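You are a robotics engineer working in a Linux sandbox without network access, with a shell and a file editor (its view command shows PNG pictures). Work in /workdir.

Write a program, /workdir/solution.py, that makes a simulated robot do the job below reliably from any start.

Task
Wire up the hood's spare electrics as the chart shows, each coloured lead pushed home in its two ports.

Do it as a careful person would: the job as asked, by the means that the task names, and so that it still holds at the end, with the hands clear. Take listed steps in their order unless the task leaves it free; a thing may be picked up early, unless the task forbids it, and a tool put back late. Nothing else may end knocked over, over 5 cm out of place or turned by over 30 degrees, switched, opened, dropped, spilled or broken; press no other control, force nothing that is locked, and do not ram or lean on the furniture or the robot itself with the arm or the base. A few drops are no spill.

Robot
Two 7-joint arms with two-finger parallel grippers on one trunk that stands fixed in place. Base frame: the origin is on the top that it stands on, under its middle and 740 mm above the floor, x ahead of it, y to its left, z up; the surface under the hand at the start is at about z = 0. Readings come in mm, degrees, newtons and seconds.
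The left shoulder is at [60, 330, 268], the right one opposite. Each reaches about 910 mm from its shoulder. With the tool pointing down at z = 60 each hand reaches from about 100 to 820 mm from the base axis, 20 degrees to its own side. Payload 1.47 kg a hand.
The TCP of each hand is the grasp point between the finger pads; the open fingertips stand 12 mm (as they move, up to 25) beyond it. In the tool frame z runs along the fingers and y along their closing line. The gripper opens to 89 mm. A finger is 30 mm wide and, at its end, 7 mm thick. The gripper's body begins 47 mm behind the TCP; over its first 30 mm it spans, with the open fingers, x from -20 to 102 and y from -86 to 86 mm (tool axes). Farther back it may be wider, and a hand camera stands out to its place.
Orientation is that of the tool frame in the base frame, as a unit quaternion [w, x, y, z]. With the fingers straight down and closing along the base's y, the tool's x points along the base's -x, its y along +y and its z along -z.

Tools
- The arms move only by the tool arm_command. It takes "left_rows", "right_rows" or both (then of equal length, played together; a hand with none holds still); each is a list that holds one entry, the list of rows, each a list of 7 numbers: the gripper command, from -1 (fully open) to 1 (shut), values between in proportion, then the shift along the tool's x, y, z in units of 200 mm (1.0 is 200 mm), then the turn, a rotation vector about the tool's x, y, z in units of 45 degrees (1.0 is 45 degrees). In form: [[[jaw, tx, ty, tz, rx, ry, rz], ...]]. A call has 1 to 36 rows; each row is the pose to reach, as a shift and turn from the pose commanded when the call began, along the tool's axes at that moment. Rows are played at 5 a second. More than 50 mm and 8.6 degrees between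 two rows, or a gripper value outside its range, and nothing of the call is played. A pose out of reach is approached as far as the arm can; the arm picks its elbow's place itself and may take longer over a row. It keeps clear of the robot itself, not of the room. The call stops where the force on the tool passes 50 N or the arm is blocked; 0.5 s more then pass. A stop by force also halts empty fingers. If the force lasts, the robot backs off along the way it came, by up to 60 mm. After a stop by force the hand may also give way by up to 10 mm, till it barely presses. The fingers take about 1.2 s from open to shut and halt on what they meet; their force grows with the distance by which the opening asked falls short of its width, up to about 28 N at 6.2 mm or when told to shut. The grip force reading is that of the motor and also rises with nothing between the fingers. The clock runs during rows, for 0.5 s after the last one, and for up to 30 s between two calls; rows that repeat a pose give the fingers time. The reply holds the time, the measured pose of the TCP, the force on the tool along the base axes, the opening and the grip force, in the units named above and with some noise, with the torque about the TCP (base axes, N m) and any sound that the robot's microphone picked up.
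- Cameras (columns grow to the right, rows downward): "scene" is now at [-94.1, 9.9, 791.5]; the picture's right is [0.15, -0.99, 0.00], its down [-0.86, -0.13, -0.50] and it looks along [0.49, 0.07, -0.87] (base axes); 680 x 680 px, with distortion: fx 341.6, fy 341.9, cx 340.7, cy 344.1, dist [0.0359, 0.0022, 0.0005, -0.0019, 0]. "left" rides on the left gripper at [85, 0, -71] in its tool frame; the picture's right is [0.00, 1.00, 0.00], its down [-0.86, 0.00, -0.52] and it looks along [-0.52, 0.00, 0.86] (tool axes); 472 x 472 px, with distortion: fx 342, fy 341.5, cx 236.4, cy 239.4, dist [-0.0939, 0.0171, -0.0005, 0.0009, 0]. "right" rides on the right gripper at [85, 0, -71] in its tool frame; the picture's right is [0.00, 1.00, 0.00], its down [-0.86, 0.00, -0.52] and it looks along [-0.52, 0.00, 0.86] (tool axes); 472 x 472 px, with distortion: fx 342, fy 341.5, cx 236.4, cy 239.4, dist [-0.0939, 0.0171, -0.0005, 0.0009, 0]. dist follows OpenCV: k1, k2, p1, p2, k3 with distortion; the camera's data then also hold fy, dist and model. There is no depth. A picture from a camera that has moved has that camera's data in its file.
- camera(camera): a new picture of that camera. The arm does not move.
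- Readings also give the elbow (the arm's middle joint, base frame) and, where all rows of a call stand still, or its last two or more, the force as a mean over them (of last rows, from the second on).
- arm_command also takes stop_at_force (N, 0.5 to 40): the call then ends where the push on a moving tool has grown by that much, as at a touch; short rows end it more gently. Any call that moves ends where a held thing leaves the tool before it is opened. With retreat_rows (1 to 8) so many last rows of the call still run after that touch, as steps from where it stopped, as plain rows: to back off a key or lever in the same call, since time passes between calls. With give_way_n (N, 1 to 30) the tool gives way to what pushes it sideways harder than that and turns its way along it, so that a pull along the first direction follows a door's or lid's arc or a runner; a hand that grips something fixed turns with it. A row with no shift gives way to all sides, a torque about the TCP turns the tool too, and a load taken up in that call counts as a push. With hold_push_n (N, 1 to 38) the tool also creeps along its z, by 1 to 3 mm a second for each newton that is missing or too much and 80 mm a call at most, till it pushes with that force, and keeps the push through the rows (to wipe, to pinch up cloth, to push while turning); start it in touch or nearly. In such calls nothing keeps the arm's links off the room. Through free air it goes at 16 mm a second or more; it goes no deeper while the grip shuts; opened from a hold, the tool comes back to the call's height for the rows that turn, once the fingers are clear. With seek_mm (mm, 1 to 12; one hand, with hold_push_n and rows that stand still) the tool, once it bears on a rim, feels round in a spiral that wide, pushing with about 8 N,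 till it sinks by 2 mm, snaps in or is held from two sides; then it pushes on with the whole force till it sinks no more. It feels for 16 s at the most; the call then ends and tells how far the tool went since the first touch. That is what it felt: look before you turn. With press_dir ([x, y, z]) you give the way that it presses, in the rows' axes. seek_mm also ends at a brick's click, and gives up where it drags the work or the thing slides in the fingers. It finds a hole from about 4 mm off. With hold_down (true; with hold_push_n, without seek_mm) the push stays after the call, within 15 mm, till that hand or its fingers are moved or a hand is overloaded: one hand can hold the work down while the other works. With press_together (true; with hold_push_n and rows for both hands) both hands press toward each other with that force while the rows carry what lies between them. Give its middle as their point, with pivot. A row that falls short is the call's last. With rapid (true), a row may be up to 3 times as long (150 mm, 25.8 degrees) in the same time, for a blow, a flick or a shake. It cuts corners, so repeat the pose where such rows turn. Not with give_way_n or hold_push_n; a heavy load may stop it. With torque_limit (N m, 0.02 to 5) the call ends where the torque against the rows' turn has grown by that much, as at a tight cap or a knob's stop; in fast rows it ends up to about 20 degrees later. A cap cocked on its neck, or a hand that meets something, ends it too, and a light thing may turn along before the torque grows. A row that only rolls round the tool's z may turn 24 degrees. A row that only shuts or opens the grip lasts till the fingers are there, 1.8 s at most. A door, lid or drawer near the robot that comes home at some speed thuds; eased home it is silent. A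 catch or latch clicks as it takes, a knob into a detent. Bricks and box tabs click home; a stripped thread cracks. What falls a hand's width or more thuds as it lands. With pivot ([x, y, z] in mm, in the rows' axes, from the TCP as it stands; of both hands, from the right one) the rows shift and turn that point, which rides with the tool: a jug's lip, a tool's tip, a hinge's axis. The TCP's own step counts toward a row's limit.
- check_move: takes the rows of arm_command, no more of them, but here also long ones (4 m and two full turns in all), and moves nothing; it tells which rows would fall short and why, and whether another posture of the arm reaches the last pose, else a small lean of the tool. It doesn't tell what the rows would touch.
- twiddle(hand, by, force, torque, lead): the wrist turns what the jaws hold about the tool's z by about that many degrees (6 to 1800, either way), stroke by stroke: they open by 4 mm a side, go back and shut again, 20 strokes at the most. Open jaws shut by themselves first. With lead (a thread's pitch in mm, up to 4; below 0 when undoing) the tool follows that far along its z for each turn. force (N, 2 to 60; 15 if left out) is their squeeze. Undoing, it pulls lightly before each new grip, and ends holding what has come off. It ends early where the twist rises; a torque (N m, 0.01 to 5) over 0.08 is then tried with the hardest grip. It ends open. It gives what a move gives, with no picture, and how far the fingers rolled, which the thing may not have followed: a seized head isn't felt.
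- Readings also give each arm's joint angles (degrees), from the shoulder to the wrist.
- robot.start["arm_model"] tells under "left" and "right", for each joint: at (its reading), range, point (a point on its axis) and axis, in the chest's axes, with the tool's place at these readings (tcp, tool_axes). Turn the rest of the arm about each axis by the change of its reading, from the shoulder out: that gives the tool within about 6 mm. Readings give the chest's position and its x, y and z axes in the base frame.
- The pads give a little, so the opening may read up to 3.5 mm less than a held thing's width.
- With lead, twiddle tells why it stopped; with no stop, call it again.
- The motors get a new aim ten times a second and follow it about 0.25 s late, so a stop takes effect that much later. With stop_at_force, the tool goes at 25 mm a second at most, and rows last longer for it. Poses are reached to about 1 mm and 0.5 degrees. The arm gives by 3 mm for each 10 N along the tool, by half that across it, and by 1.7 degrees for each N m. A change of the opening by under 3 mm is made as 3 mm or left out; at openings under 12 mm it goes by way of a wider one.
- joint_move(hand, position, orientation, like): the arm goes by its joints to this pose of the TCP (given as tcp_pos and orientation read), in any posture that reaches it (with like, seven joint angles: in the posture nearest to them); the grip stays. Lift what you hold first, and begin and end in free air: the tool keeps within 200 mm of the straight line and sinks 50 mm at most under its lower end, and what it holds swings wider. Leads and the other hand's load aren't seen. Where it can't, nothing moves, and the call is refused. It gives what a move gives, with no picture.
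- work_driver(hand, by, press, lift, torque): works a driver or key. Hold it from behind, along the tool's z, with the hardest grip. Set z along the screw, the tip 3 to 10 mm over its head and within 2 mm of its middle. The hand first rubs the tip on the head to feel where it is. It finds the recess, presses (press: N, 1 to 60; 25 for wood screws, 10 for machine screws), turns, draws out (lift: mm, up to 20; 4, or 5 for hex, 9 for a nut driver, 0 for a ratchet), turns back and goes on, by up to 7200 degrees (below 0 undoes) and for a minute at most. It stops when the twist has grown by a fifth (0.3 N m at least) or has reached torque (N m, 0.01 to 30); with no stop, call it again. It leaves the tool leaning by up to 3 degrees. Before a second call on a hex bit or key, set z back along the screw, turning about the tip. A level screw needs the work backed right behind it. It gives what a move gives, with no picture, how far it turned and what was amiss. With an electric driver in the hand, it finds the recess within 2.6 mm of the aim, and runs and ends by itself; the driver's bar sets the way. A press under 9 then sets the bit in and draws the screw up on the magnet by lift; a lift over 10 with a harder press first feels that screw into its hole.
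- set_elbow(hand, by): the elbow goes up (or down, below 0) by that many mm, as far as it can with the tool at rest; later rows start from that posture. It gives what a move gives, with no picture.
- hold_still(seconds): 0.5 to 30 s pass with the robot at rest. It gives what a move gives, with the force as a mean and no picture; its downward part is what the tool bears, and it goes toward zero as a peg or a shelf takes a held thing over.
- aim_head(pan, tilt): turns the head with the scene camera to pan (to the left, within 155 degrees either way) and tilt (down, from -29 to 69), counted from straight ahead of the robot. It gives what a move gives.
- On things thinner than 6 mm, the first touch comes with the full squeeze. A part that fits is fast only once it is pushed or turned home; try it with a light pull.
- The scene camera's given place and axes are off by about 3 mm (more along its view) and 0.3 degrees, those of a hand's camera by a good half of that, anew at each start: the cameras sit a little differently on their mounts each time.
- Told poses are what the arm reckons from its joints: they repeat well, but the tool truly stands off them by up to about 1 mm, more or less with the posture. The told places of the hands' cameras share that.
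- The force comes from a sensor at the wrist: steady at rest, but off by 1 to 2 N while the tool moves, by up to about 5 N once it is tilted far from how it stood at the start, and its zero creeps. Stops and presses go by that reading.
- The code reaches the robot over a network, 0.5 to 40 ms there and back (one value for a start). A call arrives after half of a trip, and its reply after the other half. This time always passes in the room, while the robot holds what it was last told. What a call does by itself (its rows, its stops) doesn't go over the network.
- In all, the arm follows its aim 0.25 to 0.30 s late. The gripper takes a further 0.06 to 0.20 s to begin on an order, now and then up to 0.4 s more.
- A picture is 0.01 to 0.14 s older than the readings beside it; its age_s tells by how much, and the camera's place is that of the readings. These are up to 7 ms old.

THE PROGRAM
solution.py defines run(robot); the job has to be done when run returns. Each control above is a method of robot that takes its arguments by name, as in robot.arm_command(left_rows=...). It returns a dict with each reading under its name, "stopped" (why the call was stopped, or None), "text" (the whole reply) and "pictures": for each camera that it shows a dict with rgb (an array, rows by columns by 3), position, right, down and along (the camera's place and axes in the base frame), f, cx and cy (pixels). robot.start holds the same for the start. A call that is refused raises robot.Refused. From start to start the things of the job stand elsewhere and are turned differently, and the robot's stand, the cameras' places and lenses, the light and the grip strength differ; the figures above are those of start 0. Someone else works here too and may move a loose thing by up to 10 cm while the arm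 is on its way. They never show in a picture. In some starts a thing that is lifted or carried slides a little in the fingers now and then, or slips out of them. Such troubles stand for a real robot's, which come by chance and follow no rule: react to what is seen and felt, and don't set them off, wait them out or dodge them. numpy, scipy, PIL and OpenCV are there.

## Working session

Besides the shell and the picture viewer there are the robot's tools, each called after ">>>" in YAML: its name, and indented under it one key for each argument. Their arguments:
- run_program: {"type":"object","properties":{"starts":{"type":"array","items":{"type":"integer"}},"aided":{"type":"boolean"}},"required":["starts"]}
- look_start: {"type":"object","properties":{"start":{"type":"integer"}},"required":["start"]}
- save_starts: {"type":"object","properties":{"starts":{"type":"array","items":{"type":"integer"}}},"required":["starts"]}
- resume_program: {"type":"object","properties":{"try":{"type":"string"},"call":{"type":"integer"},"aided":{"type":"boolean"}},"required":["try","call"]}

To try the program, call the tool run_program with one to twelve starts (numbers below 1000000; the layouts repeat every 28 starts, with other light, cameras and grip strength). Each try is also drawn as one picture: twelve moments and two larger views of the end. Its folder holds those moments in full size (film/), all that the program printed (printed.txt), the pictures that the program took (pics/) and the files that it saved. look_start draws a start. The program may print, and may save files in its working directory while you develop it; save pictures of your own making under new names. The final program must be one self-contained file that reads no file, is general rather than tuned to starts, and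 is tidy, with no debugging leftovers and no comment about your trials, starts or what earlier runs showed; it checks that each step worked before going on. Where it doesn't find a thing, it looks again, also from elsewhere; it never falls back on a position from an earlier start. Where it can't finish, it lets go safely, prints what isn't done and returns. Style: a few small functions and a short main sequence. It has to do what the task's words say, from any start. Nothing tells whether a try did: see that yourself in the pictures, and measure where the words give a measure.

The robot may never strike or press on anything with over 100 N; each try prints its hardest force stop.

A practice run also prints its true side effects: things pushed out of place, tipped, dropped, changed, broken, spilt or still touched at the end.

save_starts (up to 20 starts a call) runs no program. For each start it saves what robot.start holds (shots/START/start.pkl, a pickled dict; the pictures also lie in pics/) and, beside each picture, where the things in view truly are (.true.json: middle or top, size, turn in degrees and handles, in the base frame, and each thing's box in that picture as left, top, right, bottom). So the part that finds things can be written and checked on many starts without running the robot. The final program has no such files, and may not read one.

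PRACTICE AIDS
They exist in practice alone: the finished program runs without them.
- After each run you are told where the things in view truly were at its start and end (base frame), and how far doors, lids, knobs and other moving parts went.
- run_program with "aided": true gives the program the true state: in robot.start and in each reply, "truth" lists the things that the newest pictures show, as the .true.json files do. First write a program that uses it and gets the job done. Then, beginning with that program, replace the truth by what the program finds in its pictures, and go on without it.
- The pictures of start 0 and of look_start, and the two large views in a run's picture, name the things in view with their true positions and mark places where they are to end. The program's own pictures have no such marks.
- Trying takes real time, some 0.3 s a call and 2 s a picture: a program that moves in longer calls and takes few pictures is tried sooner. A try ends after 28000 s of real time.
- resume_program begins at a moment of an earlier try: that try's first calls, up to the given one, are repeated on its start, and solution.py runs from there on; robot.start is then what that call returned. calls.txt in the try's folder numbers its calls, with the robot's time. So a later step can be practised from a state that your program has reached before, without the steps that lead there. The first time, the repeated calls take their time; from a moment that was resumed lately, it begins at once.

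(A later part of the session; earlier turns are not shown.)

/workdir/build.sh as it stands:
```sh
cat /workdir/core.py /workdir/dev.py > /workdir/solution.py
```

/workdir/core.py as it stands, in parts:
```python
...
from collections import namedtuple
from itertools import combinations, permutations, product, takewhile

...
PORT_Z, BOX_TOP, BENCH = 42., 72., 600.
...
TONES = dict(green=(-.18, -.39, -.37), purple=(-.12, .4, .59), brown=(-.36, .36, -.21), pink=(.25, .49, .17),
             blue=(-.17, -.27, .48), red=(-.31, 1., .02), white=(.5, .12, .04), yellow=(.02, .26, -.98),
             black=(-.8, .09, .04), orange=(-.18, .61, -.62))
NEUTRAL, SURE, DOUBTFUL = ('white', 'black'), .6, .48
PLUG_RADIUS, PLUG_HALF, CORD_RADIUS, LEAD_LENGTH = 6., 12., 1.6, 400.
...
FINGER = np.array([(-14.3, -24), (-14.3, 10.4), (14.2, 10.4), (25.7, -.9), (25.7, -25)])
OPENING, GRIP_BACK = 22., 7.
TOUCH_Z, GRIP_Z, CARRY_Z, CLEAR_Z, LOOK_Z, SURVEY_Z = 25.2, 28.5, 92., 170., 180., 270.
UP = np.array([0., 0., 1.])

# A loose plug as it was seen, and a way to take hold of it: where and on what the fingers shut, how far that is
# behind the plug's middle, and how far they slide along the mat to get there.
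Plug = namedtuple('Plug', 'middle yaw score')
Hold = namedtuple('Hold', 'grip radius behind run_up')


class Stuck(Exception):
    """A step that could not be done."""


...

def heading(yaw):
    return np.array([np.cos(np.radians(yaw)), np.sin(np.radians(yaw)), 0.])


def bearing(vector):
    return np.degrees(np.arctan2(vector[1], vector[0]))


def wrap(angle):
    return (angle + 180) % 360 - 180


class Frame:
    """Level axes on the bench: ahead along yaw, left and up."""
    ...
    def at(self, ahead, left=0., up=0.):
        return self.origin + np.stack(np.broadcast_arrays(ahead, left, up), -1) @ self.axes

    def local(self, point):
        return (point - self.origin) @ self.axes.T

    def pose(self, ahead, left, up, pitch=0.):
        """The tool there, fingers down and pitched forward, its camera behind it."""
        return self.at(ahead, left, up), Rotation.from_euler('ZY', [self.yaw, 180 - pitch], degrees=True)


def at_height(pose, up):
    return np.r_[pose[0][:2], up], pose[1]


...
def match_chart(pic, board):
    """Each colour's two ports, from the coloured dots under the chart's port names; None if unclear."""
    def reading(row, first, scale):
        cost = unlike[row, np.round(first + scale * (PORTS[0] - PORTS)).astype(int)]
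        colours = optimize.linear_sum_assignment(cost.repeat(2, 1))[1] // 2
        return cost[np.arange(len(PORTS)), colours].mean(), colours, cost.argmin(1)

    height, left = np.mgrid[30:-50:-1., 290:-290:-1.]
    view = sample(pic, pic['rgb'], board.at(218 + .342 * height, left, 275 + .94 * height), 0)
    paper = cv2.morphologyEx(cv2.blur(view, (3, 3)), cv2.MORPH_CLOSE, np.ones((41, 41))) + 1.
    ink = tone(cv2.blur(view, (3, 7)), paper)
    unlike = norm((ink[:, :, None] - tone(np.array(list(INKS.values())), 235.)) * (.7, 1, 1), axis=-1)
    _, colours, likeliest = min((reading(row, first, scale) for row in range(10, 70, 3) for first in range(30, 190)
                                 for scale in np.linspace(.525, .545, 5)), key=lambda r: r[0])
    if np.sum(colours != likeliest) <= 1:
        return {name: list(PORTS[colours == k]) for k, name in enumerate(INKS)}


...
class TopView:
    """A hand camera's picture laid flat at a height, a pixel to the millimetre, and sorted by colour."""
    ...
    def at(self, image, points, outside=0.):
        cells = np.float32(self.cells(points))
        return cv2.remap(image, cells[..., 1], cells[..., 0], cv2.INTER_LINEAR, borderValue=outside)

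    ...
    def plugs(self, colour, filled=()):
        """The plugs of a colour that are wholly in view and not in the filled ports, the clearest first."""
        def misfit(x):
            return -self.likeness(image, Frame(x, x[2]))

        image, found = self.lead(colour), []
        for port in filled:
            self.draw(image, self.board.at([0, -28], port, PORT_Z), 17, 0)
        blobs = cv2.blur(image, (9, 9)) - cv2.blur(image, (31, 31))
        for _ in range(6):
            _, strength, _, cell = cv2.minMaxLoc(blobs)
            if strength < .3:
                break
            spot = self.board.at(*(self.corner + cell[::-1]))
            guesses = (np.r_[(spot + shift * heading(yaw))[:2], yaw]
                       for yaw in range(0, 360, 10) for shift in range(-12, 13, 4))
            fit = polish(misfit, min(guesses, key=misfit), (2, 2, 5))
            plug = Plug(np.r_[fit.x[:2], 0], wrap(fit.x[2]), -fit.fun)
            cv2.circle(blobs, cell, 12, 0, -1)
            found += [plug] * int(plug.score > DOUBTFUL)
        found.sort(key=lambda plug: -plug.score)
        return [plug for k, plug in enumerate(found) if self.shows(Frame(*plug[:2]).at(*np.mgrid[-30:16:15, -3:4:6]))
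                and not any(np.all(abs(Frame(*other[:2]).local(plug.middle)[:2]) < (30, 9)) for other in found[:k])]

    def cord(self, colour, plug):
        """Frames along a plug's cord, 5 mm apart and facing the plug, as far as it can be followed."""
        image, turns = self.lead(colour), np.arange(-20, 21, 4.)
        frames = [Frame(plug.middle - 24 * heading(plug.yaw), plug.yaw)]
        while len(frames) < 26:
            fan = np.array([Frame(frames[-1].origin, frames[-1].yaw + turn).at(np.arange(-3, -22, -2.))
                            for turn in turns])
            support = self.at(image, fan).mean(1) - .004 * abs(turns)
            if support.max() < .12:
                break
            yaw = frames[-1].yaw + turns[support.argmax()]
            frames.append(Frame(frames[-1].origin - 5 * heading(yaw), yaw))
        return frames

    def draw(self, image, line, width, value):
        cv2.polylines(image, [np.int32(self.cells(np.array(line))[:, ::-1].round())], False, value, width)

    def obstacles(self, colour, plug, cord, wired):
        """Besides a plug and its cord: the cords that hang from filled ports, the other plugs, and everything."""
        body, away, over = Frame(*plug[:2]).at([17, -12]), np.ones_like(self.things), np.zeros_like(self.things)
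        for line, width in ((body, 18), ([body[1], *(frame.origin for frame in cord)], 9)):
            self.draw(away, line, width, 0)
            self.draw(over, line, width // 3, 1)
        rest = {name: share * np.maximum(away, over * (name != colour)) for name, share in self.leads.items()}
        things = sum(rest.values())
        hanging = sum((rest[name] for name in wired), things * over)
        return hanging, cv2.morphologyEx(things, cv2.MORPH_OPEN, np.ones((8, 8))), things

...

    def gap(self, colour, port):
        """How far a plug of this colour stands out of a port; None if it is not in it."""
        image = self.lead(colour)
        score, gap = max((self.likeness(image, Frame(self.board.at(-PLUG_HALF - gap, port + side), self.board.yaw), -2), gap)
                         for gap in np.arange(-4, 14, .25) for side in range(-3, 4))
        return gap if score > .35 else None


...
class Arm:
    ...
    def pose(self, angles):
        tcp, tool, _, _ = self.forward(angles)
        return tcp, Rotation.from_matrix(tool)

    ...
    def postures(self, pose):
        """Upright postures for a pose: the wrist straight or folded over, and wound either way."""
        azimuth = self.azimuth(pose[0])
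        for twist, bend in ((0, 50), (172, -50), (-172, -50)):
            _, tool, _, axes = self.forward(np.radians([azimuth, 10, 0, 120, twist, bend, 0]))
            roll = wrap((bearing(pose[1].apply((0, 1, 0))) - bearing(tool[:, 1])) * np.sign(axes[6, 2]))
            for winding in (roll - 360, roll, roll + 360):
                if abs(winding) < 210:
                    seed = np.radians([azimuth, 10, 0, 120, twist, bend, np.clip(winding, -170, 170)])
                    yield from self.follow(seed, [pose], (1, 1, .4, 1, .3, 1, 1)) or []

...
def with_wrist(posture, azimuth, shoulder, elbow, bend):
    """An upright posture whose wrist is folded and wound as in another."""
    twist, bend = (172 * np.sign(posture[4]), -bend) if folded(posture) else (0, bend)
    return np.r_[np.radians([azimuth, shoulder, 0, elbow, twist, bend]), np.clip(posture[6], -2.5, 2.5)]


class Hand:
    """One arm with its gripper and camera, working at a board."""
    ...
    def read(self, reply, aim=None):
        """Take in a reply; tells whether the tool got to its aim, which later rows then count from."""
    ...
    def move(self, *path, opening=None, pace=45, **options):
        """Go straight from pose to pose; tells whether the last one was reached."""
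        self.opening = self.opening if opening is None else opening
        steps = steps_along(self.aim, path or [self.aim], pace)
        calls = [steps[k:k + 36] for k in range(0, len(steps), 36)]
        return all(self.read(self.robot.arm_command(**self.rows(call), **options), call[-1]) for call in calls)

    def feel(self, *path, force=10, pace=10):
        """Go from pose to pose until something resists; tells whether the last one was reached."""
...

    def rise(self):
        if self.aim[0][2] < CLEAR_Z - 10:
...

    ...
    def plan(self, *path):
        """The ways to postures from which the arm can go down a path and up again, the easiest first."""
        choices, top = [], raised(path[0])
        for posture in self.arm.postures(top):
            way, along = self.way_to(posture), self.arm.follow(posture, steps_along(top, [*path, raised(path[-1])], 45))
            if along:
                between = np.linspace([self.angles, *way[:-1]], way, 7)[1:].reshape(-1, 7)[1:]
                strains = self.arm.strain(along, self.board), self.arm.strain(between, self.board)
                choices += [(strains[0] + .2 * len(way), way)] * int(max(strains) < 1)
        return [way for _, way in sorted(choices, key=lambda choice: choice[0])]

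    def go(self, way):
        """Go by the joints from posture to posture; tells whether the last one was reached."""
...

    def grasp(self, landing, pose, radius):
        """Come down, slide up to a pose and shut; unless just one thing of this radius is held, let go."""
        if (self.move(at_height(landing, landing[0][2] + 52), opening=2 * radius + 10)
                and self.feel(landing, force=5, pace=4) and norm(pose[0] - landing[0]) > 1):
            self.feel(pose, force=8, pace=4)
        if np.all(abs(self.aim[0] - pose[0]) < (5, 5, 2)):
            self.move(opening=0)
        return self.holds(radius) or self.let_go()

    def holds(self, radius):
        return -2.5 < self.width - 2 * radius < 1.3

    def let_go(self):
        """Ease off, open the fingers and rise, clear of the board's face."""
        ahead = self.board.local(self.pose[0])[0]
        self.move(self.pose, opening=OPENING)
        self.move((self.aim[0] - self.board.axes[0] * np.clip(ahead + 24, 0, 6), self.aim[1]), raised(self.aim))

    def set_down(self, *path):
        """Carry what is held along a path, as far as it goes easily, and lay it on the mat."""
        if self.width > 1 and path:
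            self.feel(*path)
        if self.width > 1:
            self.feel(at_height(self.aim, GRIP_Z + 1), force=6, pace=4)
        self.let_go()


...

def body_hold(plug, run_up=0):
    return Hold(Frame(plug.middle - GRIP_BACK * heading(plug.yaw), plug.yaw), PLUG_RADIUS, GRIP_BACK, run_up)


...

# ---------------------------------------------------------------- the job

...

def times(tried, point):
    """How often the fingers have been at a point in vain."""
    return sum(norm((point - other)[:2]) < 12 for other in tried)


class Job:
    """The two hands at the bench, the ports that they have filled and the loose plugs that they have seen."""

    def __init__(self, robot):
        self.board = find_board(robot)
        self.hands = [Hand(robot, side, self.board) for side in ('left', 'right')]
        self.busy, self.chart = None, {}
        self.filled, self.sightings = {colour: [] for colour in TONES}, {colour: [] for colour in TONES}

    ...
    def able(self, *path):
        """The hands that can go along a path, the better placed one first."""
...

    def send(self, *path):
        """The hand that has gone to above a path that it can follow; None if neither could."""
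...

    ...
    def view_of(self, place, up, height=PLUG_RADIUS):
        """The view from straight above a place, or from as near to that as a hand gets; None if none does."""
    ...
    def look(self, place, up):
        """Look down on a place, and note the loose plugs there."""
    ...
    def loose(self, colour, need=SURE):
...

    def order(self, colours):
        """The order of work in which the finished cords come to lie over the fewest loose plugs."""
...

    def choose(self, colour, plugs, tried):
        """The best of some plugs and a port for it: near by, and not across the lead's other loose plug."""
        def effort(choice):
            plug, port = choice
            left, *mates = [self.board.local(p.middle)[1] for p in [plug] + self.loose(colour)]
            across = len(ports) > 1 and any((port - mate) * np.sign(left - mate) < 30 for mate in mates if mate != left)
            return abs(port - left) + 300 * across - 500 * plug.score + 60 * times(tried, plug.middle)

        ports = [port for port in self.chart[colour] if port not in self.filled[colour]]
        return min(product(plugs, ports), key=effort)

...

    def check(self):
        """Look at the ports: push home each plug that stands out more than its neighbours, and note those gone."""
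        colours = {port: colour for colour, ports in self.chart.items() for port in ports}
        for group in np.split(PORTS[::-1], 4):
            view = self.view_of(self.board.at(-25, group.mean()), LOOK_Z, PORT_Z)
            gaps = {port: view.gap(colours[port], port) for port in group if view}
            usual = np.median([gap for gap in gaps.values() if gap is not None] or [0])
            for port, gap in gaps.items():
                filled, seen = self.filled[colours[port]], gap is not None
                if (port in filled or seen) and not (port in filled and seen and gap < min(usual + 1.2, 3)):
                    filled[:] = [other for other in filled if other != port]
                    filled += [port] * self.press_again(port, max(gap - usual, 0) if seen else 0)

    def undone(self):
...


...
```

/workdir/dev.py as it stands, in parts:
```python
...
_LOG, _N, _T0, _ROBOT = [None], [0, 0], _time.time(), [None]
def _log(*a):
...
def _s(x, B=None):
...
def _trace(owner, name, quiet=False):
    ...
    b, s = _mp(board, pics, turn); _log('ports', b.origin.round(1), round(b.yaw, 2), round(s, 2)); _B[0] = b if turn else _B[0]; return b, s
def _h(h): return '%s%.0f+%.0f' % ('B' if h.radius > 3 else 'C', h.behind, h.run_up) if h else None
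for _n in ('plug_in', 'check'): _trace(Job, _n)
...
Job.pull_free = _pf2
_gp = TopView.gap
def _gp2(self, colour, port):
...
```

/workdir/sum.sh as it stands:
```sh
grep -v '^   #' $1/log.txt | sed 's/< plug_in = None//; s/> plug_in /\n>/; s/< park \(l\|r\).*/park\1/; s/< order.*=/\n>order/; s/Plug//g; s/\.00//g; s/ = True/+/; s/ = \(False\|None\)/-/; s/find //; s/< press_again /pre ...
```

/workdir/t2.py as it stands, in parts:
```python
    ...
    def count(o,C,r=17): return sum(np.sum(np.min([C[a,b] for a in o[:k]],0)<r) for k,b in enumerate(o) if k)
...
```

View /workdir/v/a.png

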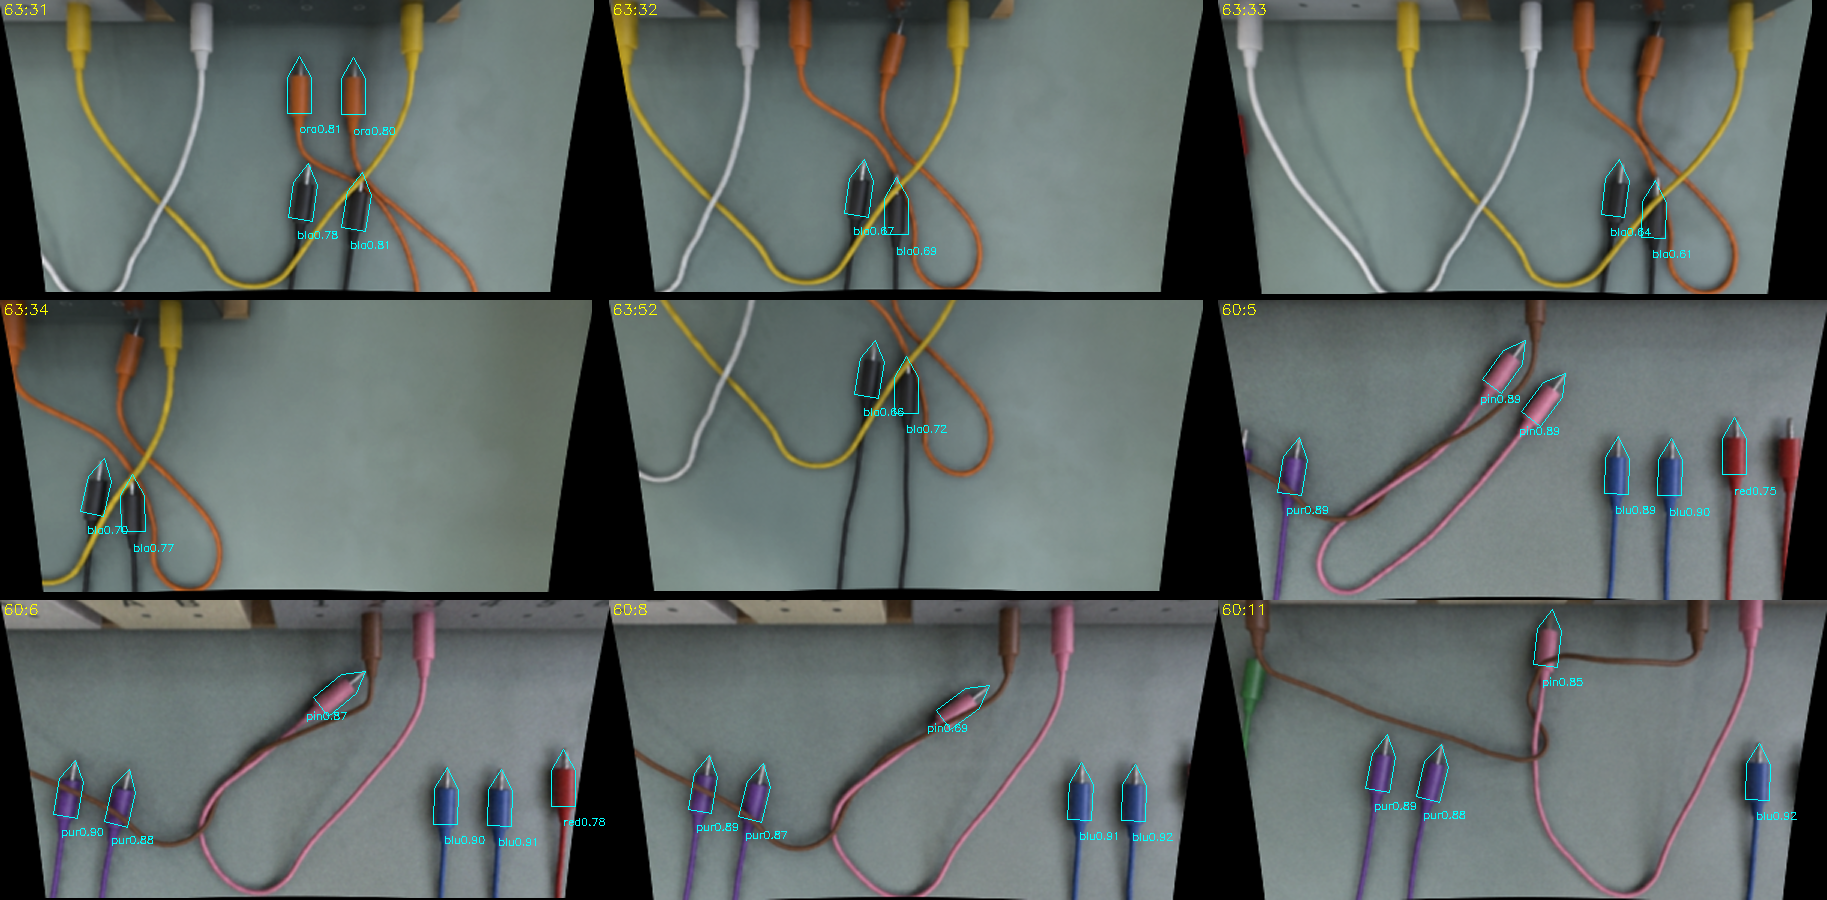

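```bash
cd /workdir
python - <<'E'
import re
s=open('core.py').read()
def sub(a,b,n=1):
    global s
    assert s.count(a)>=1,a
    s=s.replace(a,b) if n==0 else s.replace(a,b,n)
def between(a,b,new):
    global s
    i=s.index(a); j=s.index(b,i); s=s[:i]+new+s[j:]
sub("from itertools import combinations, permutations, product, takewhile","from itertools import combinations, islice, permutations, product")
sub("OPENING, GRIP_BACK = 22., 7.","OPENING, GRIP_BACK = 22., 9.")
sub("TOUCH_Z, GRIP_Z, CARRY_Z, CLEAR_Z, LOOK_Z, SURVEY_Z = 25.2, 28.5, 92., 170., 180., 270.",
    "TOUCH_Z, GRIP_Z, SKIM_Z, CARRY_Z, CLEAR_Z, LOOK_Z, SURVEY_Z, HANG_Z = 25.2, 28.5, 38., 92., 170., 180., 270., 440.")
between("# A loose plug as it was seen","class Stuck",'''# A loose plug as it was seen, and a way to take hold of it: where and on what the fingers shut, how far that is
# behind the plug's middle, from how far behind they come, and by how much the tool is turned against the plug.
Plug = namedtuple('Plug', 'middle yaw score')
Hold = namedtuple('Hold', 'grip radius behind run_up flip', defaults=(0, 0))


''')
sub("np.mgrid[-30:16:15, -3:4:6]","np.mgrid[-30:11:10, -3:4:6]")
sub("while len(frames) < 26:","while len(frames) < 29:")
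between("    def obstacles(","    def gap(",'''    def area(self, image, frame, back, front, width, up=0.):
        """How much of an image lies in a strip along a frame."""
        return self.at(image, frame.at(*np.mgrid[-back:front, -width:width + 1.], up)).sum()

    def obstacles(self, colour, plug, cord, wired):
        """Besides a plug and its cord: the cords that hang from filled ports, the other plugs, and everything."""
        body, away, over = Frame(*plug[:2]).at([17, -12]), np.ones_like(self.things), np.zeros_like(self.things)
        for line, width in ((body, 18), ([body[1], *(frame.origin for frame in cord)], 9)):
            self.draw(away, line, width, 0)
            self.draw(over, line, width // 3, 1)
        rest = {name: share * np.maximum(away, over * (name != colour)) for name, share in self.leads.items()}
        things = sum(rest.values()) + np.float32(~self.known) / 15
        hanging = sum((rest[name] for name in wired), things * over)
        return hanging, cv2.morphologyEx(things, cv2.MORPH_OPEN, np.ones((8, 8))), things

    def crowding(self, hold, hanging, plugs, things):
        """The area of things in the fingers' way. On a plug they stay above the cords that lie on the mat."""
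        landing, width = Frame(hold.grip.at(-hold.run_up), hold.grip.yaw), 14 + hold.radius
        over = max(self.area(hanging, landing, 17, 20, width, up) for up in (0, 24, PORT_Z))
        under = self.area(plugs + hanging / 8 if hold.radius == PLUG_RADIUS else things, hold.grip, 17, 20, width)
        return over * (.5 if hold.run_up else 1) + under

''')
sub("for twist, bend in ((0, 50), (172, -50), (-172, -50)):","for twist, bend in ((0, 50), (168, -50), (-168, -50)):")
sub("(172 * np.sign(posture[4]), -bend)","(168 * np.sign(posture[4]), -bend)")
between("    def grasp(","    def holds(self, radius)",'''    def grasp(self, path, radius):
        """Come down along a path and shut; unless just one thing of this radius is held, let go."""
        if self.move(at_height(path[0], path[0][0][2] + 42), opening=2 * radius + 10):
            self.feel(*path, force=6, pace=4)
        if np.all(abs(self.aim[0] - path[-1][0]) < (4, 4, 3)):
            self.move(opening=0)
        return self.holds(radius) or self.let_go()

''')
between("    def let_go(","    def set_down(",'''    def let_go(self):
        """Ease off, open the fingers, draw back from the board's face and rise."""
        back = np.clip(self.board.local(self.pose[0])[0] + 30, 0, 12)
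        self.move(self.pose, opening=OPENING)
        if back:
            self.move((self.aim[0] - back * self.board.axes[0], self.aim[1]), pace=6)
        self.move(at_height(self.aim, max(self.aim[0][2], CARRY_Z + 15)), pace=20)
        self.rise()

''')
between("def body_hold(","# ---------------------------------------------------------------- the job",'''def body_hold(plug, run_up=0, flip=0):
    return Hold(Frame(plug.middle - GRIP_BACK * heading(plug.yaw), plug.yaw), PLUG_RADIUS, GRIP_BACK, run_up, flip)


def poses(frame, flip, *stations):
    """The tool at stations (ahead, up) on a frame's axis."""
    return tuple(Frame(frame.at(ahead), frame.yaw + flip).pose(0, 0, up) for ahead, up in stations)


def way_in(hold):
    """Down behind whatever hangs over a plug, forward just above it, which pushes those cords aside, and down."""
    return poses(hold.grip, hold.flip, (-hold.run_up, SKIM_Z), (0, SKIM_Z), (0, TOUCH_Z + .55 * hold.radius))


def way_out(hold):
    """Back the same way, on until the plug's tip is clear of those cords, and up."""
    back = -hold.run_up - 15
    return poses(hold.grip, hold.flip, (back + 13, GRIP_Z + 4), (back, GRIP_Z + 15), (back, CARRY_Z))


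def way_to_place(hold, place):
    """A plug is carried to a place; a cord is drawn there low over the mat, its plug trailing."""
    if hold.radius == PLUG_RADIUS:
        return way_out(hold) + poses(place, hold.flip, (-hold.behind, CARRY_Z), (-hold.behind, SKIM_Z))
    return (poses(hold.grip, hold.flip, (-12, SKIM_Z + 3))
            + poses(place, hold.flip, (20 - hold.behind, SKIM_Z + 3), (-hold.behind, SKIM_Z)))


def port_pose(board, port, gap, grip_z=GRIP_Z):
    """The tool, holding a plug taken at this height with its shoulder a gap short of a port."""
    return board.pose(-gap - PLUG_HALF - GRIP_BACK, port, PORT_Z + grip_z - PLUG_RADIUS)


def way_to_port(board, port, grip_z=GRIP_Z):
    return board.pose(-55, port, CARRY_Z), port_pose(board, port, 26, grip_z), port_pose(board, port, 20, grip_z)


def route(hold, board, port):
    return way_in(hold) + way_out(hold) + way_to_port(board, port)


def pick_up(hand, hold):
    """Take a plug, press it flat on the mat and lift it; gives the height at which it was taken, or None."""
    if hand.grasp(way_in(hold), PLUG_RADIUS):
        hand.feel(at_height(hand.aim, TOUCH_Z - 6), force=13, pace=1.5)
        grip_z = min(hand.pose[0][2], GRIP_Z + .5)
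        if hand.feel(*way_out(hold)) and hand.holds(PLUG_RADIUS):
            return grip_z
        hand.set_down()


def press_again(hand, port, gap):
    """Take hold of a plug that stands a gap out of its port and push it home; tells whether there was one."""
    if hand.grasp([port_pose(hand.board, port, gap + 1, GRIP_Z - 2)], PLUG_RADIUS):
        hand.feel(port_pose(hand.board, port, -12, GRIP_Z - 2), force=26, pace=2)
        hand.let_go()
        return True
    return False


def push_home(hand, port, grip_z, reach):
    """Push the held plug into a port, feeling this far for the hole if need be; tells whether it snapped in."""
    hand.feel(port_pose(hand.board, port, 4, grip_z), force=6, pace=2)
    for _ in range(2):
        if hand.holds(PLUG_RADIUS) and hand.board.local(hand.pose[0])[0] > -21 - GRIP_BACK:
            hand.feel((hand.pose[0] + 16 * hand.board.axes[0], hand.aim[1]), force=26, pace=2)
        if hand.holds(PLUG_RADIUS) and 'snap' not in hand.text:
            hand.move(hand.pose)
            hand.move(hold_push_n=26, seek_mm=reach, press_dir=[-1, 0, 0])
        if 'snap' in hand.text:
            return True
    return False


def deliver(hand, port, grip_z, reach):
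    """Carry the held plug to a port and push it home; failing that, lay it down again. Tells whether it is home."""
    origin, approach = hand.aim, way_to_port(hand.board, port, grip_z)
    if hand.feel(*approach) and hand.holds(PLUG_RADIUS):
        snapped = push_home(hand, port, grip_z, reach)
        at_face = hand.holds(PLUG_RADIUS) and norm(hand.pose[0] - port_pose(hand.board, port, -6, grip_z)[0]) < 4
        if snapped or at_face:
            hand.let_go()
            return snapped or press_again(hand, port, 3)
        hand.move(approach[1], pace=8)
    hand.set_down(at_height(hand.aim, CARRY_Z), at_height(origin, CARRY_Z))
    return False


''')
between("def times(","class Job",'')
sub('''self.busy, self.chart = None, {}''','''self.busy, self.chart, self.tried = None, {}, []''')
between("    def choose(","    def check(",'''    def times(self, point):
        """How often the fingers have been at a point in vain."""
        return sum(norm((point - other)[:2]) < 12 for other in self.tried)

    def choose(self, colour, plugs):
        """The best of some plugs and a port for it: near by, and not across the lead's other loose plug."""
        def effort(choice):
            plug, port = choice
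            left, *mates = [self.board.local(p.middle)[1] for p in [plug] + self.loose(colour)]
            across = len(ports) > 1 and any((port - mate) * np.sign(left - mate) < 30 for mate in mates if mate != left)
            return abs(port - left) + 300 * across - 500 * plug.score + 60 * self.times(plug.middle)

        ports = [port for port in self.chart[colour] if port not in self.filled[colour]]
        return min(product(plugs, ports), key=effort)

    def confirm(self, colour, need):
        """A close view of the best plug seen so far, from the side if it is hidden, with the plug and its port."""
        for _ in range(3):
            if self.loose(colour, need):
                plug, _ = self.choose(colour, self.loose(colour, need))
                self.sightings[colour] = [p for p in self.sightings[colour] if p is not plug]
                for aside in (0, 100, -100):
                    view = self.look(plug.middle - 20 * heading(plug.yaw) + aside * self.board.axes[1], LOOK_Z)
                    seen = [p for p in view.plugs(colour, self.filled[colour]) if p.score > need] if view else []
                    near = [p for p in seen if norm(p.middle - plug.middle) < 60]
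                    if near:
                        return view, *self.choose(colour, near)
                    if seen:
                        break

    def find(self, colour, need):
        """As confirm, with a search of the bench if no plug turns up where one was last seen."""
        side = np.sign(np.mean(self.chart[colour]))
        for spot in None, (-110, 200), (-270, 200), (-110, 30), (-110, 370), (-270, -30), (-270, 430), (-110, -200):
            if spot:
                self.look(self.board.at(spot[0], side * (spot[1] + 80 * (need < SURE))), SURVEY_Z)
            found = self.confirm(colour, need)
            if found:
                return found

    def hanging(self, view, colour):
        """What a view shows of the other leads that hang from filled ports."""
        return sum((view.leads[name] for name in TONES if name != colour and self.filled[name]), 0 * view.things)

    def hemmed_in(self, view, colour):
        """The foremost of a lead's loose plugs that lies under a finished cord or close to the board, if any."""
        for plug in sorted(view.plugs(colour), key=lambda plug: -self.board.local(plug.middle)[0]):
            if plug.score > SURE and (self.board.local(plug.middle)[0] > -55
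                                      or view.area(self.hanging(view, colour), Frame(*plug[:2]), 110, 25, 18) > 55):
                return plug

    def blocked(self, hold):
        """Whether the units, the plugs in them or the wall leave no room for the hand."""
        fingers = hold.grip.at(*np.mgrid[-18 - hold.run_up:19:9, -22:23:11].reshape(2, -1))
        ahead, left, _ = self.board.local(fingers).T
        body = self.board.local(Frame(hold.grip.origin, hold.grip.yaw + hold.flip).at(*OUTLINE.T))
        return (any(np.any((ahead > -42) & (abs(left - port) < 8)) for ports in self.filled.values() for port in ports)
                or np.any((body[:, 0] > -6) & (abs(body[:, 1] - 17) < 440)) or np.any(body[:, 1] < -BENCH))

    def holds(self, view, colour, plug):
        """The ways to take hold of a plug, by its body or by its cord, each with the trouble that it may give."""
        def trouble(hold):
            repeats = self.times(hold.grip.at(hold.behind)) + self.times(hold.grip.at(-hold.run_up))
            return view.crowding(hold, *obstacles) + .3 * hold.run_up + 20 * repeats

        cord = view.cord(colour, plug)
        obstacles = view.obstacles(colour, plug, cord, [name for name in TONES if self.filled[name]])
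        holds = [body_hold(plug, run_up) for run_up in (0, 24, 36, 48, 60)]
        holds += [Hold(grip, CORD_RADIUS, 24 + 5 * k) for k, grip in enumerate(cord)][4::2]
        holds += [hold._replace(flip=180) for hold in holds if not hold.run_up]
        return sorted(((trouble(hold), hold) for hold in holds if not self.blocked(hold)), key=first)

    def clear_places(self, colour, left):
        """Places in the open for a plug, each with the trouble that other things near it may give."""
        def trouble(point):
            near = min(norm((point - hand.arm.base)[:2]) for hand in self.hands)
            around = view.area(clutter, Frame(point, self.board.yaw), 40, 65, 40) if view else 0
            return around / 8 + max(230 - near, 0) / 3 + abs(self.board.local(point)[0] + 180) / 8

        view = self.look(self.board.at(-170, left), SURVEY_Z)
        clutter = view and (view.things - view.leads[colour]) / 3 + self.hanging(view, colour) + np.float32(~view.known) / 40
        points = self.board.at(*np.mgrid[-245:-94:25, left - 180:left + 181:30].reshape(2, -1))
        return sorted(((trouble(point), point) for point in points), key=first)

    def take(self, view, colour, plug, port, limit, reach):
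        """Try to take a plug by its body and push it home, if that gives little enough trouble."""
        holds = [hold for trouble, hold in self.holds(view, colour, plug)
                 if trouble < limit and hold.radius == PLUG_RADIUS and not hold.flip]
        for hold in holds[:2]:
            hand = self.send(*route(hold, self.board, port))
            if hand:
                grip_z = pick_up(hand, hold)
                if grip_z and deliver(hand, port, grip_z, reach):
                    self.filled[colour].append(port)
                    self.sightings[colour] = [p for p in self.sightings[colour] if norm(p.middle - plug.middle) > 9]
                else:
                    self.tried += [plug.middle, hold.grip.at(-hold.run_up)]
                return True
        return False

    def moves(self, view, colour, hold, places):
        """Where a hold can bring its plug, within the lead's length, each with the trouble on the way and there."""
        start, hanging = hold.grip.origin, self.hanging(view, colour)
        for (trouble, point), turn in product(places[:50], (0, 40, -40, 80, -80)):
            place = Frame(point, self.board.yaw + turn)
            end = place.at(-hold.behind)
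            taut = any(norm(end - self.board.at(-50, port)) > LEAD_LENGTH - 80 - hold.behind for port in self.filled[colour])
            swing = abs(wrap(place.yaw - hold.grip.yaw))
            if not taut and (norm(end - start) > 40 or swing > 50):
                if hold.radius == CORD_RADIUS:
                    trouble += view.area(hanging, Frame(start, bearing(end - start)), 0, norm(end - start) + 15, 6)
                    trouble += .3 * abs(wrap(bearing(start - end) - place.yaw))
                yield trouble + .05 * norm(end - start) + .1 * swing + .15 * abs(turn), place

    def shift(self, colour, plug, port, limit, whole=False):
        """Try to bring a plug into the open, or the whole lead by a hold near its bend."""
        def onward(place):
            return any(self.able(*route(body_hold(Plug(place.origin, place.yaw, 1)), self.board, port)))

        places = self.clear_places(colour, self.board.local(plug.middle)[1])
        view, options = self.view_of(plug.middle - 85 * heading(plug.yaw), LOOK_Z + 30), []
        for trouble, hold in self.holds(view, colour, plug) if view else ():
            if trouble < limit and any(self.able(*way_in(hold))):
                trouble += .4 * (165 - hold.behind) if whole else .1 * hold.behind
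                options += [(trouble + more, hold, place) for more, place in self.moves(view, colour, hold, places)]
        options = (option for option in sorted(options, key=first)[:400] if option[0] < limit + 100
                   and any(self.able(*way_in(option[1]), *way_to_place(*option[1:]))) and onward(option[2]))
        for _, hold, place in islice(options, 0, 16, 3):
            hand = self.send(*way_in(hold), *way_to_place(hold, place))
            if hand:
                if hand.grasp(way_in(hold), hold.radius):
                    hand.set_down(*way_to_place(hold, place))
                    self.sightings[colour] = [Plug(Frame(hand.aim[0], place.yaw).at(hold.behind), place.yaw, 1)]
                self.tried += [plug.middle, hold.grip.at(-hold.run_up)]
                return True
        return False

    def draw_out(self, colour):
        """Unplug a lead's one end, lift the whole lead clear, let its other end down in the open and plug in again."""
        for port in self.filled[colour]:
            for _, point in self.clear_places(colour, port)[:12]:
                lift = self.board.pose(-70, port, CLEAR_Z), Frame(point, self.board.yaw).pose(-30, 0, HANG_Z)
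                hand = self.send(port_pose(self.board, port, -1), *lift, *way_to_port(self.board, port))
                if hand and hand.grasp([port_pose(hand.board, port, -1, GRIP_Z - 2)], PLUG_RADIUS):
                    if hand.feel(port_pose(hand.board, port, 28, GRIP_Z - 2), force=38, pace=2) and hand.holds(PLUG_RADIUS):
                        hand.feel(*lift)
                        home = deliver(hand, port, GRIP_Z - 2, 8)
                    else:
                        hand.let_go()
                        home = press_again(hand, port, 2)
                    self.filled[colour], self.sightings[colour] = [port] * home, [Plug(point, self.board.yaw, 1)]
                    return True
        return False

    def advance(self, colour, attempt):
        """Take the most promising next step with a lead; tells whether there was one."""
        if attempt % 4 == 3 and self.draw_out(colour):
            return True
        found = self.find(colour, SURE)
        if not found and attempt < 3 and self.draw_out(colour):
            return True
        view, plug, port = found or self.find(colour, DOUBTFUL) or [None] * 3
        hemmed = view and not self.filled[colour] and attempt < 3 and self.hemmed_in(view, colour)
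        reach = min(5 + 2 * attempt, 10)
        return view and (hemmed and self.shift(colour, hemmed, port, 60, whole=True)
                         or self.take(view, colour, plug, port, 40, reach) or self.shift(colour, plug, port, 40)
                         or self.take(view, colour, plug, port, 80, reach) or attempt < 8 and self.draw_out(colour)
                         or self.shift(colour, plug, port, 300) or self.take(view, colour, plug, port, 300, reach))

    def plug_in(self, colour):
        """Fill one more of a colour's ports; tells whether that was done."""
        self.tried, count = [], len(self.filled[colour])
        for attempt in range(12):
            if not self.advance(colour, attempt) or len(self.filled[colour]) > count:
                break
        return len(self.filled[colour]) > count

    def wire(self):
        """Fill the empty ports, first on the left and then on the right."""
        for side in (1, -1):
            colours = [colour for colour in self.undone() if np.mean(self.chart[colour]) * side > 0]
            for left in (110, 340) if colours else ():
                self.look(self.board.at(-120, side * left), SURVEY_Z)
            for colour in self.order(colours):
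                while colour in self.undone() and self.plug_in(colour):
                    pass

''')
sub('''                    filled += [port] * self.press_again(port, max(gap - usual, 0) if seen else 0)''',
'''                    hand = self.send(port_pose(self.board, port, 10), port_pose(self.board, port, 0))
                    filled += [port] * bool(hand and press_again(hand, port, max(gap - usual, 0) if seen else 0))''')
sub("OPENING, GRIP_BACK = 22., 9.","OUTLINE = np.array([(18, 45), (18, -45), (-30, 60), (-30, -60), (-105, 45), (-105, -45)])\nOPENING, GRIP_BACK = 22., 9.")
sub("def heading(yaw):","def first(items):\n    return items[0]\n\n\ndef heading(yaw):")
sub("key=lambda r: r[0])","key=first)")
sub("key=lambda choice: choice[0])","key=first)")
open('core.py','w').write(s)

d=open('dev.py').read()
i=d.index("def _h(h):"); j=d.index("_gp = TopView.gap")
d=d[:i]+'''def _h(h): return '%s%.0f+%.0f%s' % ('B' if h.radius > 3 else 'C', h.behind, h.run_up, 'f' * bool(h.flip)) if h else None
for _n in ('plug_in', 'check'): _trace(Job, _n)
for _n in ('order',): _trace(Job, _n, True)
for _n in ('park',): _trace(Hand, _n, True)
_pa = press_again
def press_again(hand, port, gap):
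    r = _pa(hand, port, gap); _log('press%.0f%s' % (port, '+' if r else '-')); return r
_ph = push_home
def push_home(hand, port, grip_z, reach):
    n, z = _N[0], hand.pose[0][2]; r = _ph(hand, port, grip_z, reach)
    _log('   # pushed grip_z %.1f dz %.1f calls %d end %s' % (grip_z, hand.pose[0][2] - z, _N[0] - n, _s(hand.pose[0], hand.board)))
    _log('push%.0f%s%s' % (port, '+' if r else '-', '' if _N[0] - n < 3 else 's' if r and _N[0] - n < 5 else '(seek#%d)' % _N[0])); return r
_gr = Hand.grasp
def _gr2(self, path, radius):
    n = _N[0]; r = _gr(self, path, radius)
    _log('%sgrasp%s' % (self.side[0], '+' if r else '-#%d' % (n + 2))); return r
Hand.grasp = _gr2
_fe = Hand.feel
def _fe2(self, *path, force=10, pace=10):
    r = _fe(self, *path, force=force, pace=pace)
    if not r and force in (10, 38): _log('STOP%d#%d' % (force, _N[0]))
    return r
Hand.feel = _fe2
_fd = Job.find
def _fd2(self, colour, need):
    r = _fd(self, colour, need); _log('find v%d %s' % (r[0].number, _s(r[1])) if r else 'NOTFOUND'); return r
Job.find = _fd2
_hl, _CR = Job.holds, {}
def _hl2(self, view, colour, plug):
    r = _hl(self, view, colour, plug)
    _CR.clear(); _CR.update({_h(h): t for t, h in r}); _log('   # holds v%d' % view.number, ' '.join('%s:%.0f' % x for x in _CR.items() if 'f' not in x[0])); return r
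Job.holds = _hl2
_pu = pick_up
def pick_up(hand, hold):
    if _CR[_h(hold)] > 15: _log('%s:%.0f' % (_h(hold), _CR[_h(hold)]))
    return _pu(hand, hold)
_wp, _LAST = way_to_place, [None]
def way_to_place(hold, place):
    _LAST[0] = hold, place; return _wp(hold, place)
_sh = Job.shift
def _sh2(self, colour, plug, port, limit, whole=False):
    _log('%s%d' % ('WHOLE' if whole else 'SHIFT', limit)); t = _time.time(); r = _sh(self, colour, plug, port, limit, whole)
    _log('v%d %s:%.0f->%s' % (_N[1], _h(_LAST[0][0]), _CR.get(_h(_LAST[0][0]), -1), _s(_LAST[0][1])) if r else 'v%d none' % _N[1]); _log('   # took %.0f' % (_time.time() - t)); return r
Job.shift = _sh2
_do = Job.draw_out
def _do2(self, colour):
    if not self.filled[colour]: return _do(self, colour)
    _log('DRAW#%d' % _N[0]); r = _do(self, colour); _log('->' + _s(self.sightings[colour]) if r else 'none'); return r
Job.draw_out = _do2
'''+d[j:]
open('dev.py','w').write(d)
E
sed -i 's/s\/< plug_in = None\/\//s\/< plug_in = True\/\/; s\/< plug_in = False\/FAILED\//; s/push\[-0-9\]\*\\+ \*/push[-0-9]*\\+s? */' sum.sh; cat sum.sh | cut -c1-400
(timeout 500 python mock.py 1 > /tmp/m1.txt 2>&1 &) ; timeout 500 python mock.py 6 2>&1 | tail; sh sum.sh /tmp/mock6 500
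```

```text
grep -v '^   #' $1/log.txt | sed 's/< plug_in = True//; s/< plug_in = False/FAILED/; s/> plug_in /\n>/; s/< park \(l\|r\).*/park\1/; s/< order.*=/\n>order/; s/Plug//g; s/\.00//g; s/ = True/+/; s/ = \(False\|None\)/-/; s/find //; s/< press_again /press/' | tr '\n' ' ' | sed 's/ >/\n>/g; s/  */ /g' | awk -v all=$3 '/^> (green|purple|brown|pink|blue|red|white|yellow|black|orange) v[0-9]* \([^)]*\) .g
All leads are wired and checked.
board [461.1 60.9 0. ] 0.14 parkr ports [461.1 60.9 0. ] 0.14 1 parkl ports [461.1 60.9 0. ] 0.14 1 parkr 
>order (pink purple brown blue green) 
> pink v3 (-94,155 y-6 s0.90) lgrasp+ push205-(seek#56) v4 (-97,119 y-6 s0.90) lgrasp+ push75+ 
> pink v6 (-20,206 y0 s0.77) lgrasp-#92 v7 (-20,205 y-0 s0.78) SHIFT40 lgrasp-#113 v9 C44+0:0->F(-170,145 y0) v10 (-20,206 y-0 s0.77) SHIFT40 lgrasp-#135 v12 C64+0:0->F(-170,146 y0) DRAW#139 lgrasp+ push75-(seek#162) ->((-170,135 y0 s1)) v18 (-20,77 y-0 s0.77) lgrasp-#194 v19 (-20,75 y-0 s0.77) SHIFT40 lgrasp-#215 v21 C44+0:0->F(-170,135 y0) v22 (-20,76 y0 s0.78) SHIFT40 lgrasp-#235 v24 C64+0:0->F(-170,136 y0) v25 (-20,75 y-0 s0.76) SHIFT40 lgrasp-#255 v27 C84+0:0->F(-170,135 y0) v28 (-20,76 y0 
> purple v40 (-40,318 y11 s0.89) WHOLE60 lgrasp-#355 v42 C154+0:0->F(-170,408 y80) v43 (-40,318 y11 s0.89) WHOLE60 lgrasp+ v45 C134+0:20->F(-170,408 y0) v46 (-170,409 y0 s0.89) lgrasp+ push235+ 
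> brown v50 (-117,235 y4 s0.85) B9+36:18 lgrasp+ push360+ 
> blue v51 (-97,56 y-17 s0.84) WHOLE60 lgrasp-#476 v53 C154+0f:0->F(-195,56 y-40) v54 (-97,56 y-16 s0.83) WHOLE60 lgrasp+ v56 C134+0:20->F(-220,86 y0) v57 (-219,87 y0 s0.92) B9+24:27 lgrasp+ push135+ 
> green v61 (-131,357 y-5 s0.91) lgrasp-#569 v62 (-131,357 y-5 s0.91) SHIFT40 v64 none B9+24:48 lgrasp+ push45+ parkl 
>order (yellow white black red orange) 
> yellow v67 (-80,-166 y-5 s0.89) rgrasp-#621 v68 (-80,-202 y6 s0.89) rgrasp+ push-325+ 
> white v70 (-115,-88 y15 s0.91) rgrasp-#669 v71 (-115,-123 y4 s0.91) rgrasp+ push-205+ 
> black v73 (-146,-280 y11 s0.86) WHOLE60 rgrasp-#725 v75 C154+0:1->F(-220,-214 y0) v76 (-145,-280 y11 s0.86) WHOLE60 rgrasp+ v78 C134+0:21->F(-220,-214 y0) v79 (-220,-213 y0 s0.83) rgrasp+ push-295+ 
> check yel:-1.5 bla:-1.5 red:-1.5 ora:-2.25 whi:-0.5 yel:-1.5 red:-2.25 bla:-1.5 whi:-0.5 ora:-2.25 parkr pur:-1.5 gre:-1.25 pin:-1.5 bro:-1.5 blu:-1.25 lgrasp-#889 press75- pin:-1.5 pur:-1.5 gre:-1.25 blu:1.75 bro:-1.5 lgrasp+ press205+ lgrasp+ press330+ < check- 
>order (pink) 
> pink v92 (-20,76 y0 s0.77) SHIFT40 v94 none DRAW#940 parkl rgrasp+ push205-(seek#962) ->((-170,25 y0 s1)) parkr v100 (-20,206 y-0 s0.77) WHOLE60 v102 none SHIFT40 v104 none SHIFT300 lgrasp-#1017 v106 C44+0:102->F(-195,296 y-40) v107 (-20,78 y0 s0.79) WHOLE60 v109 none SHIFT40 v111 none SHIFT300 lgrasp-#1053 v113 C84+0:111->F(-195,78 y0) v114 (-20,75 y-0 s0.78) SHIFT40 v116 none SHIFT300 lgrasp-#1081 v118 C84+0:105->F(-170,45 y0) v119 (-20,75 y0 s0.77) SHIFT40 v121 none SHIFT300 lgrasp-#1109 v1
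>order ()
> check parkl yel:-1.5 bla:-1.5 red:-1.5 ora:-2.25 whi:-0.5 yel:-1.5 red:-2.25 bla:-1.5 whi:-0.5 ora:-2.25 parkr pur:-1.5 gre:-1.25 pin:-1.5 bro:-1.5 blu:-1.25 lgrasp+ press75+ pin:-1.5 pur:-1.5 gre:-1.25 blu:1.75 bro:-1.5 lgrasp+ press205+ lgrasp+ press330+ < check- parkl real 228 s 
11 plain
 t1688 
```

```bash
cd /workdir && cat /tmp/m1.txt | tail -3 && python - <<'E'
s=open('core.py').read()
s=s.replace("+ .3 * hold.run_up + 20 * repeats","+ .3 * hold.run_up + .05 * hold.flip + 20 * repeats")
open('core.py','w').write(s)
E
cat > exp.py <<'E'
# experiment: force the reset once for two leads
_adv, _FORCED = Job.advance, set()
def _adv2(self, colour, attempt):
    if colour in ('pink', 'black') and colour not in _FORCED and self.filled[colour]:
        _FORCED.add(colour)
        if self.draw_out(colour): return True
    return _adv(self, colour, attempt)
Job.advance = _adv2
E
sh build.sh; cat exp.py >> solution.py; cp core.py old/core_v4.py
```

```text
(no output)
```

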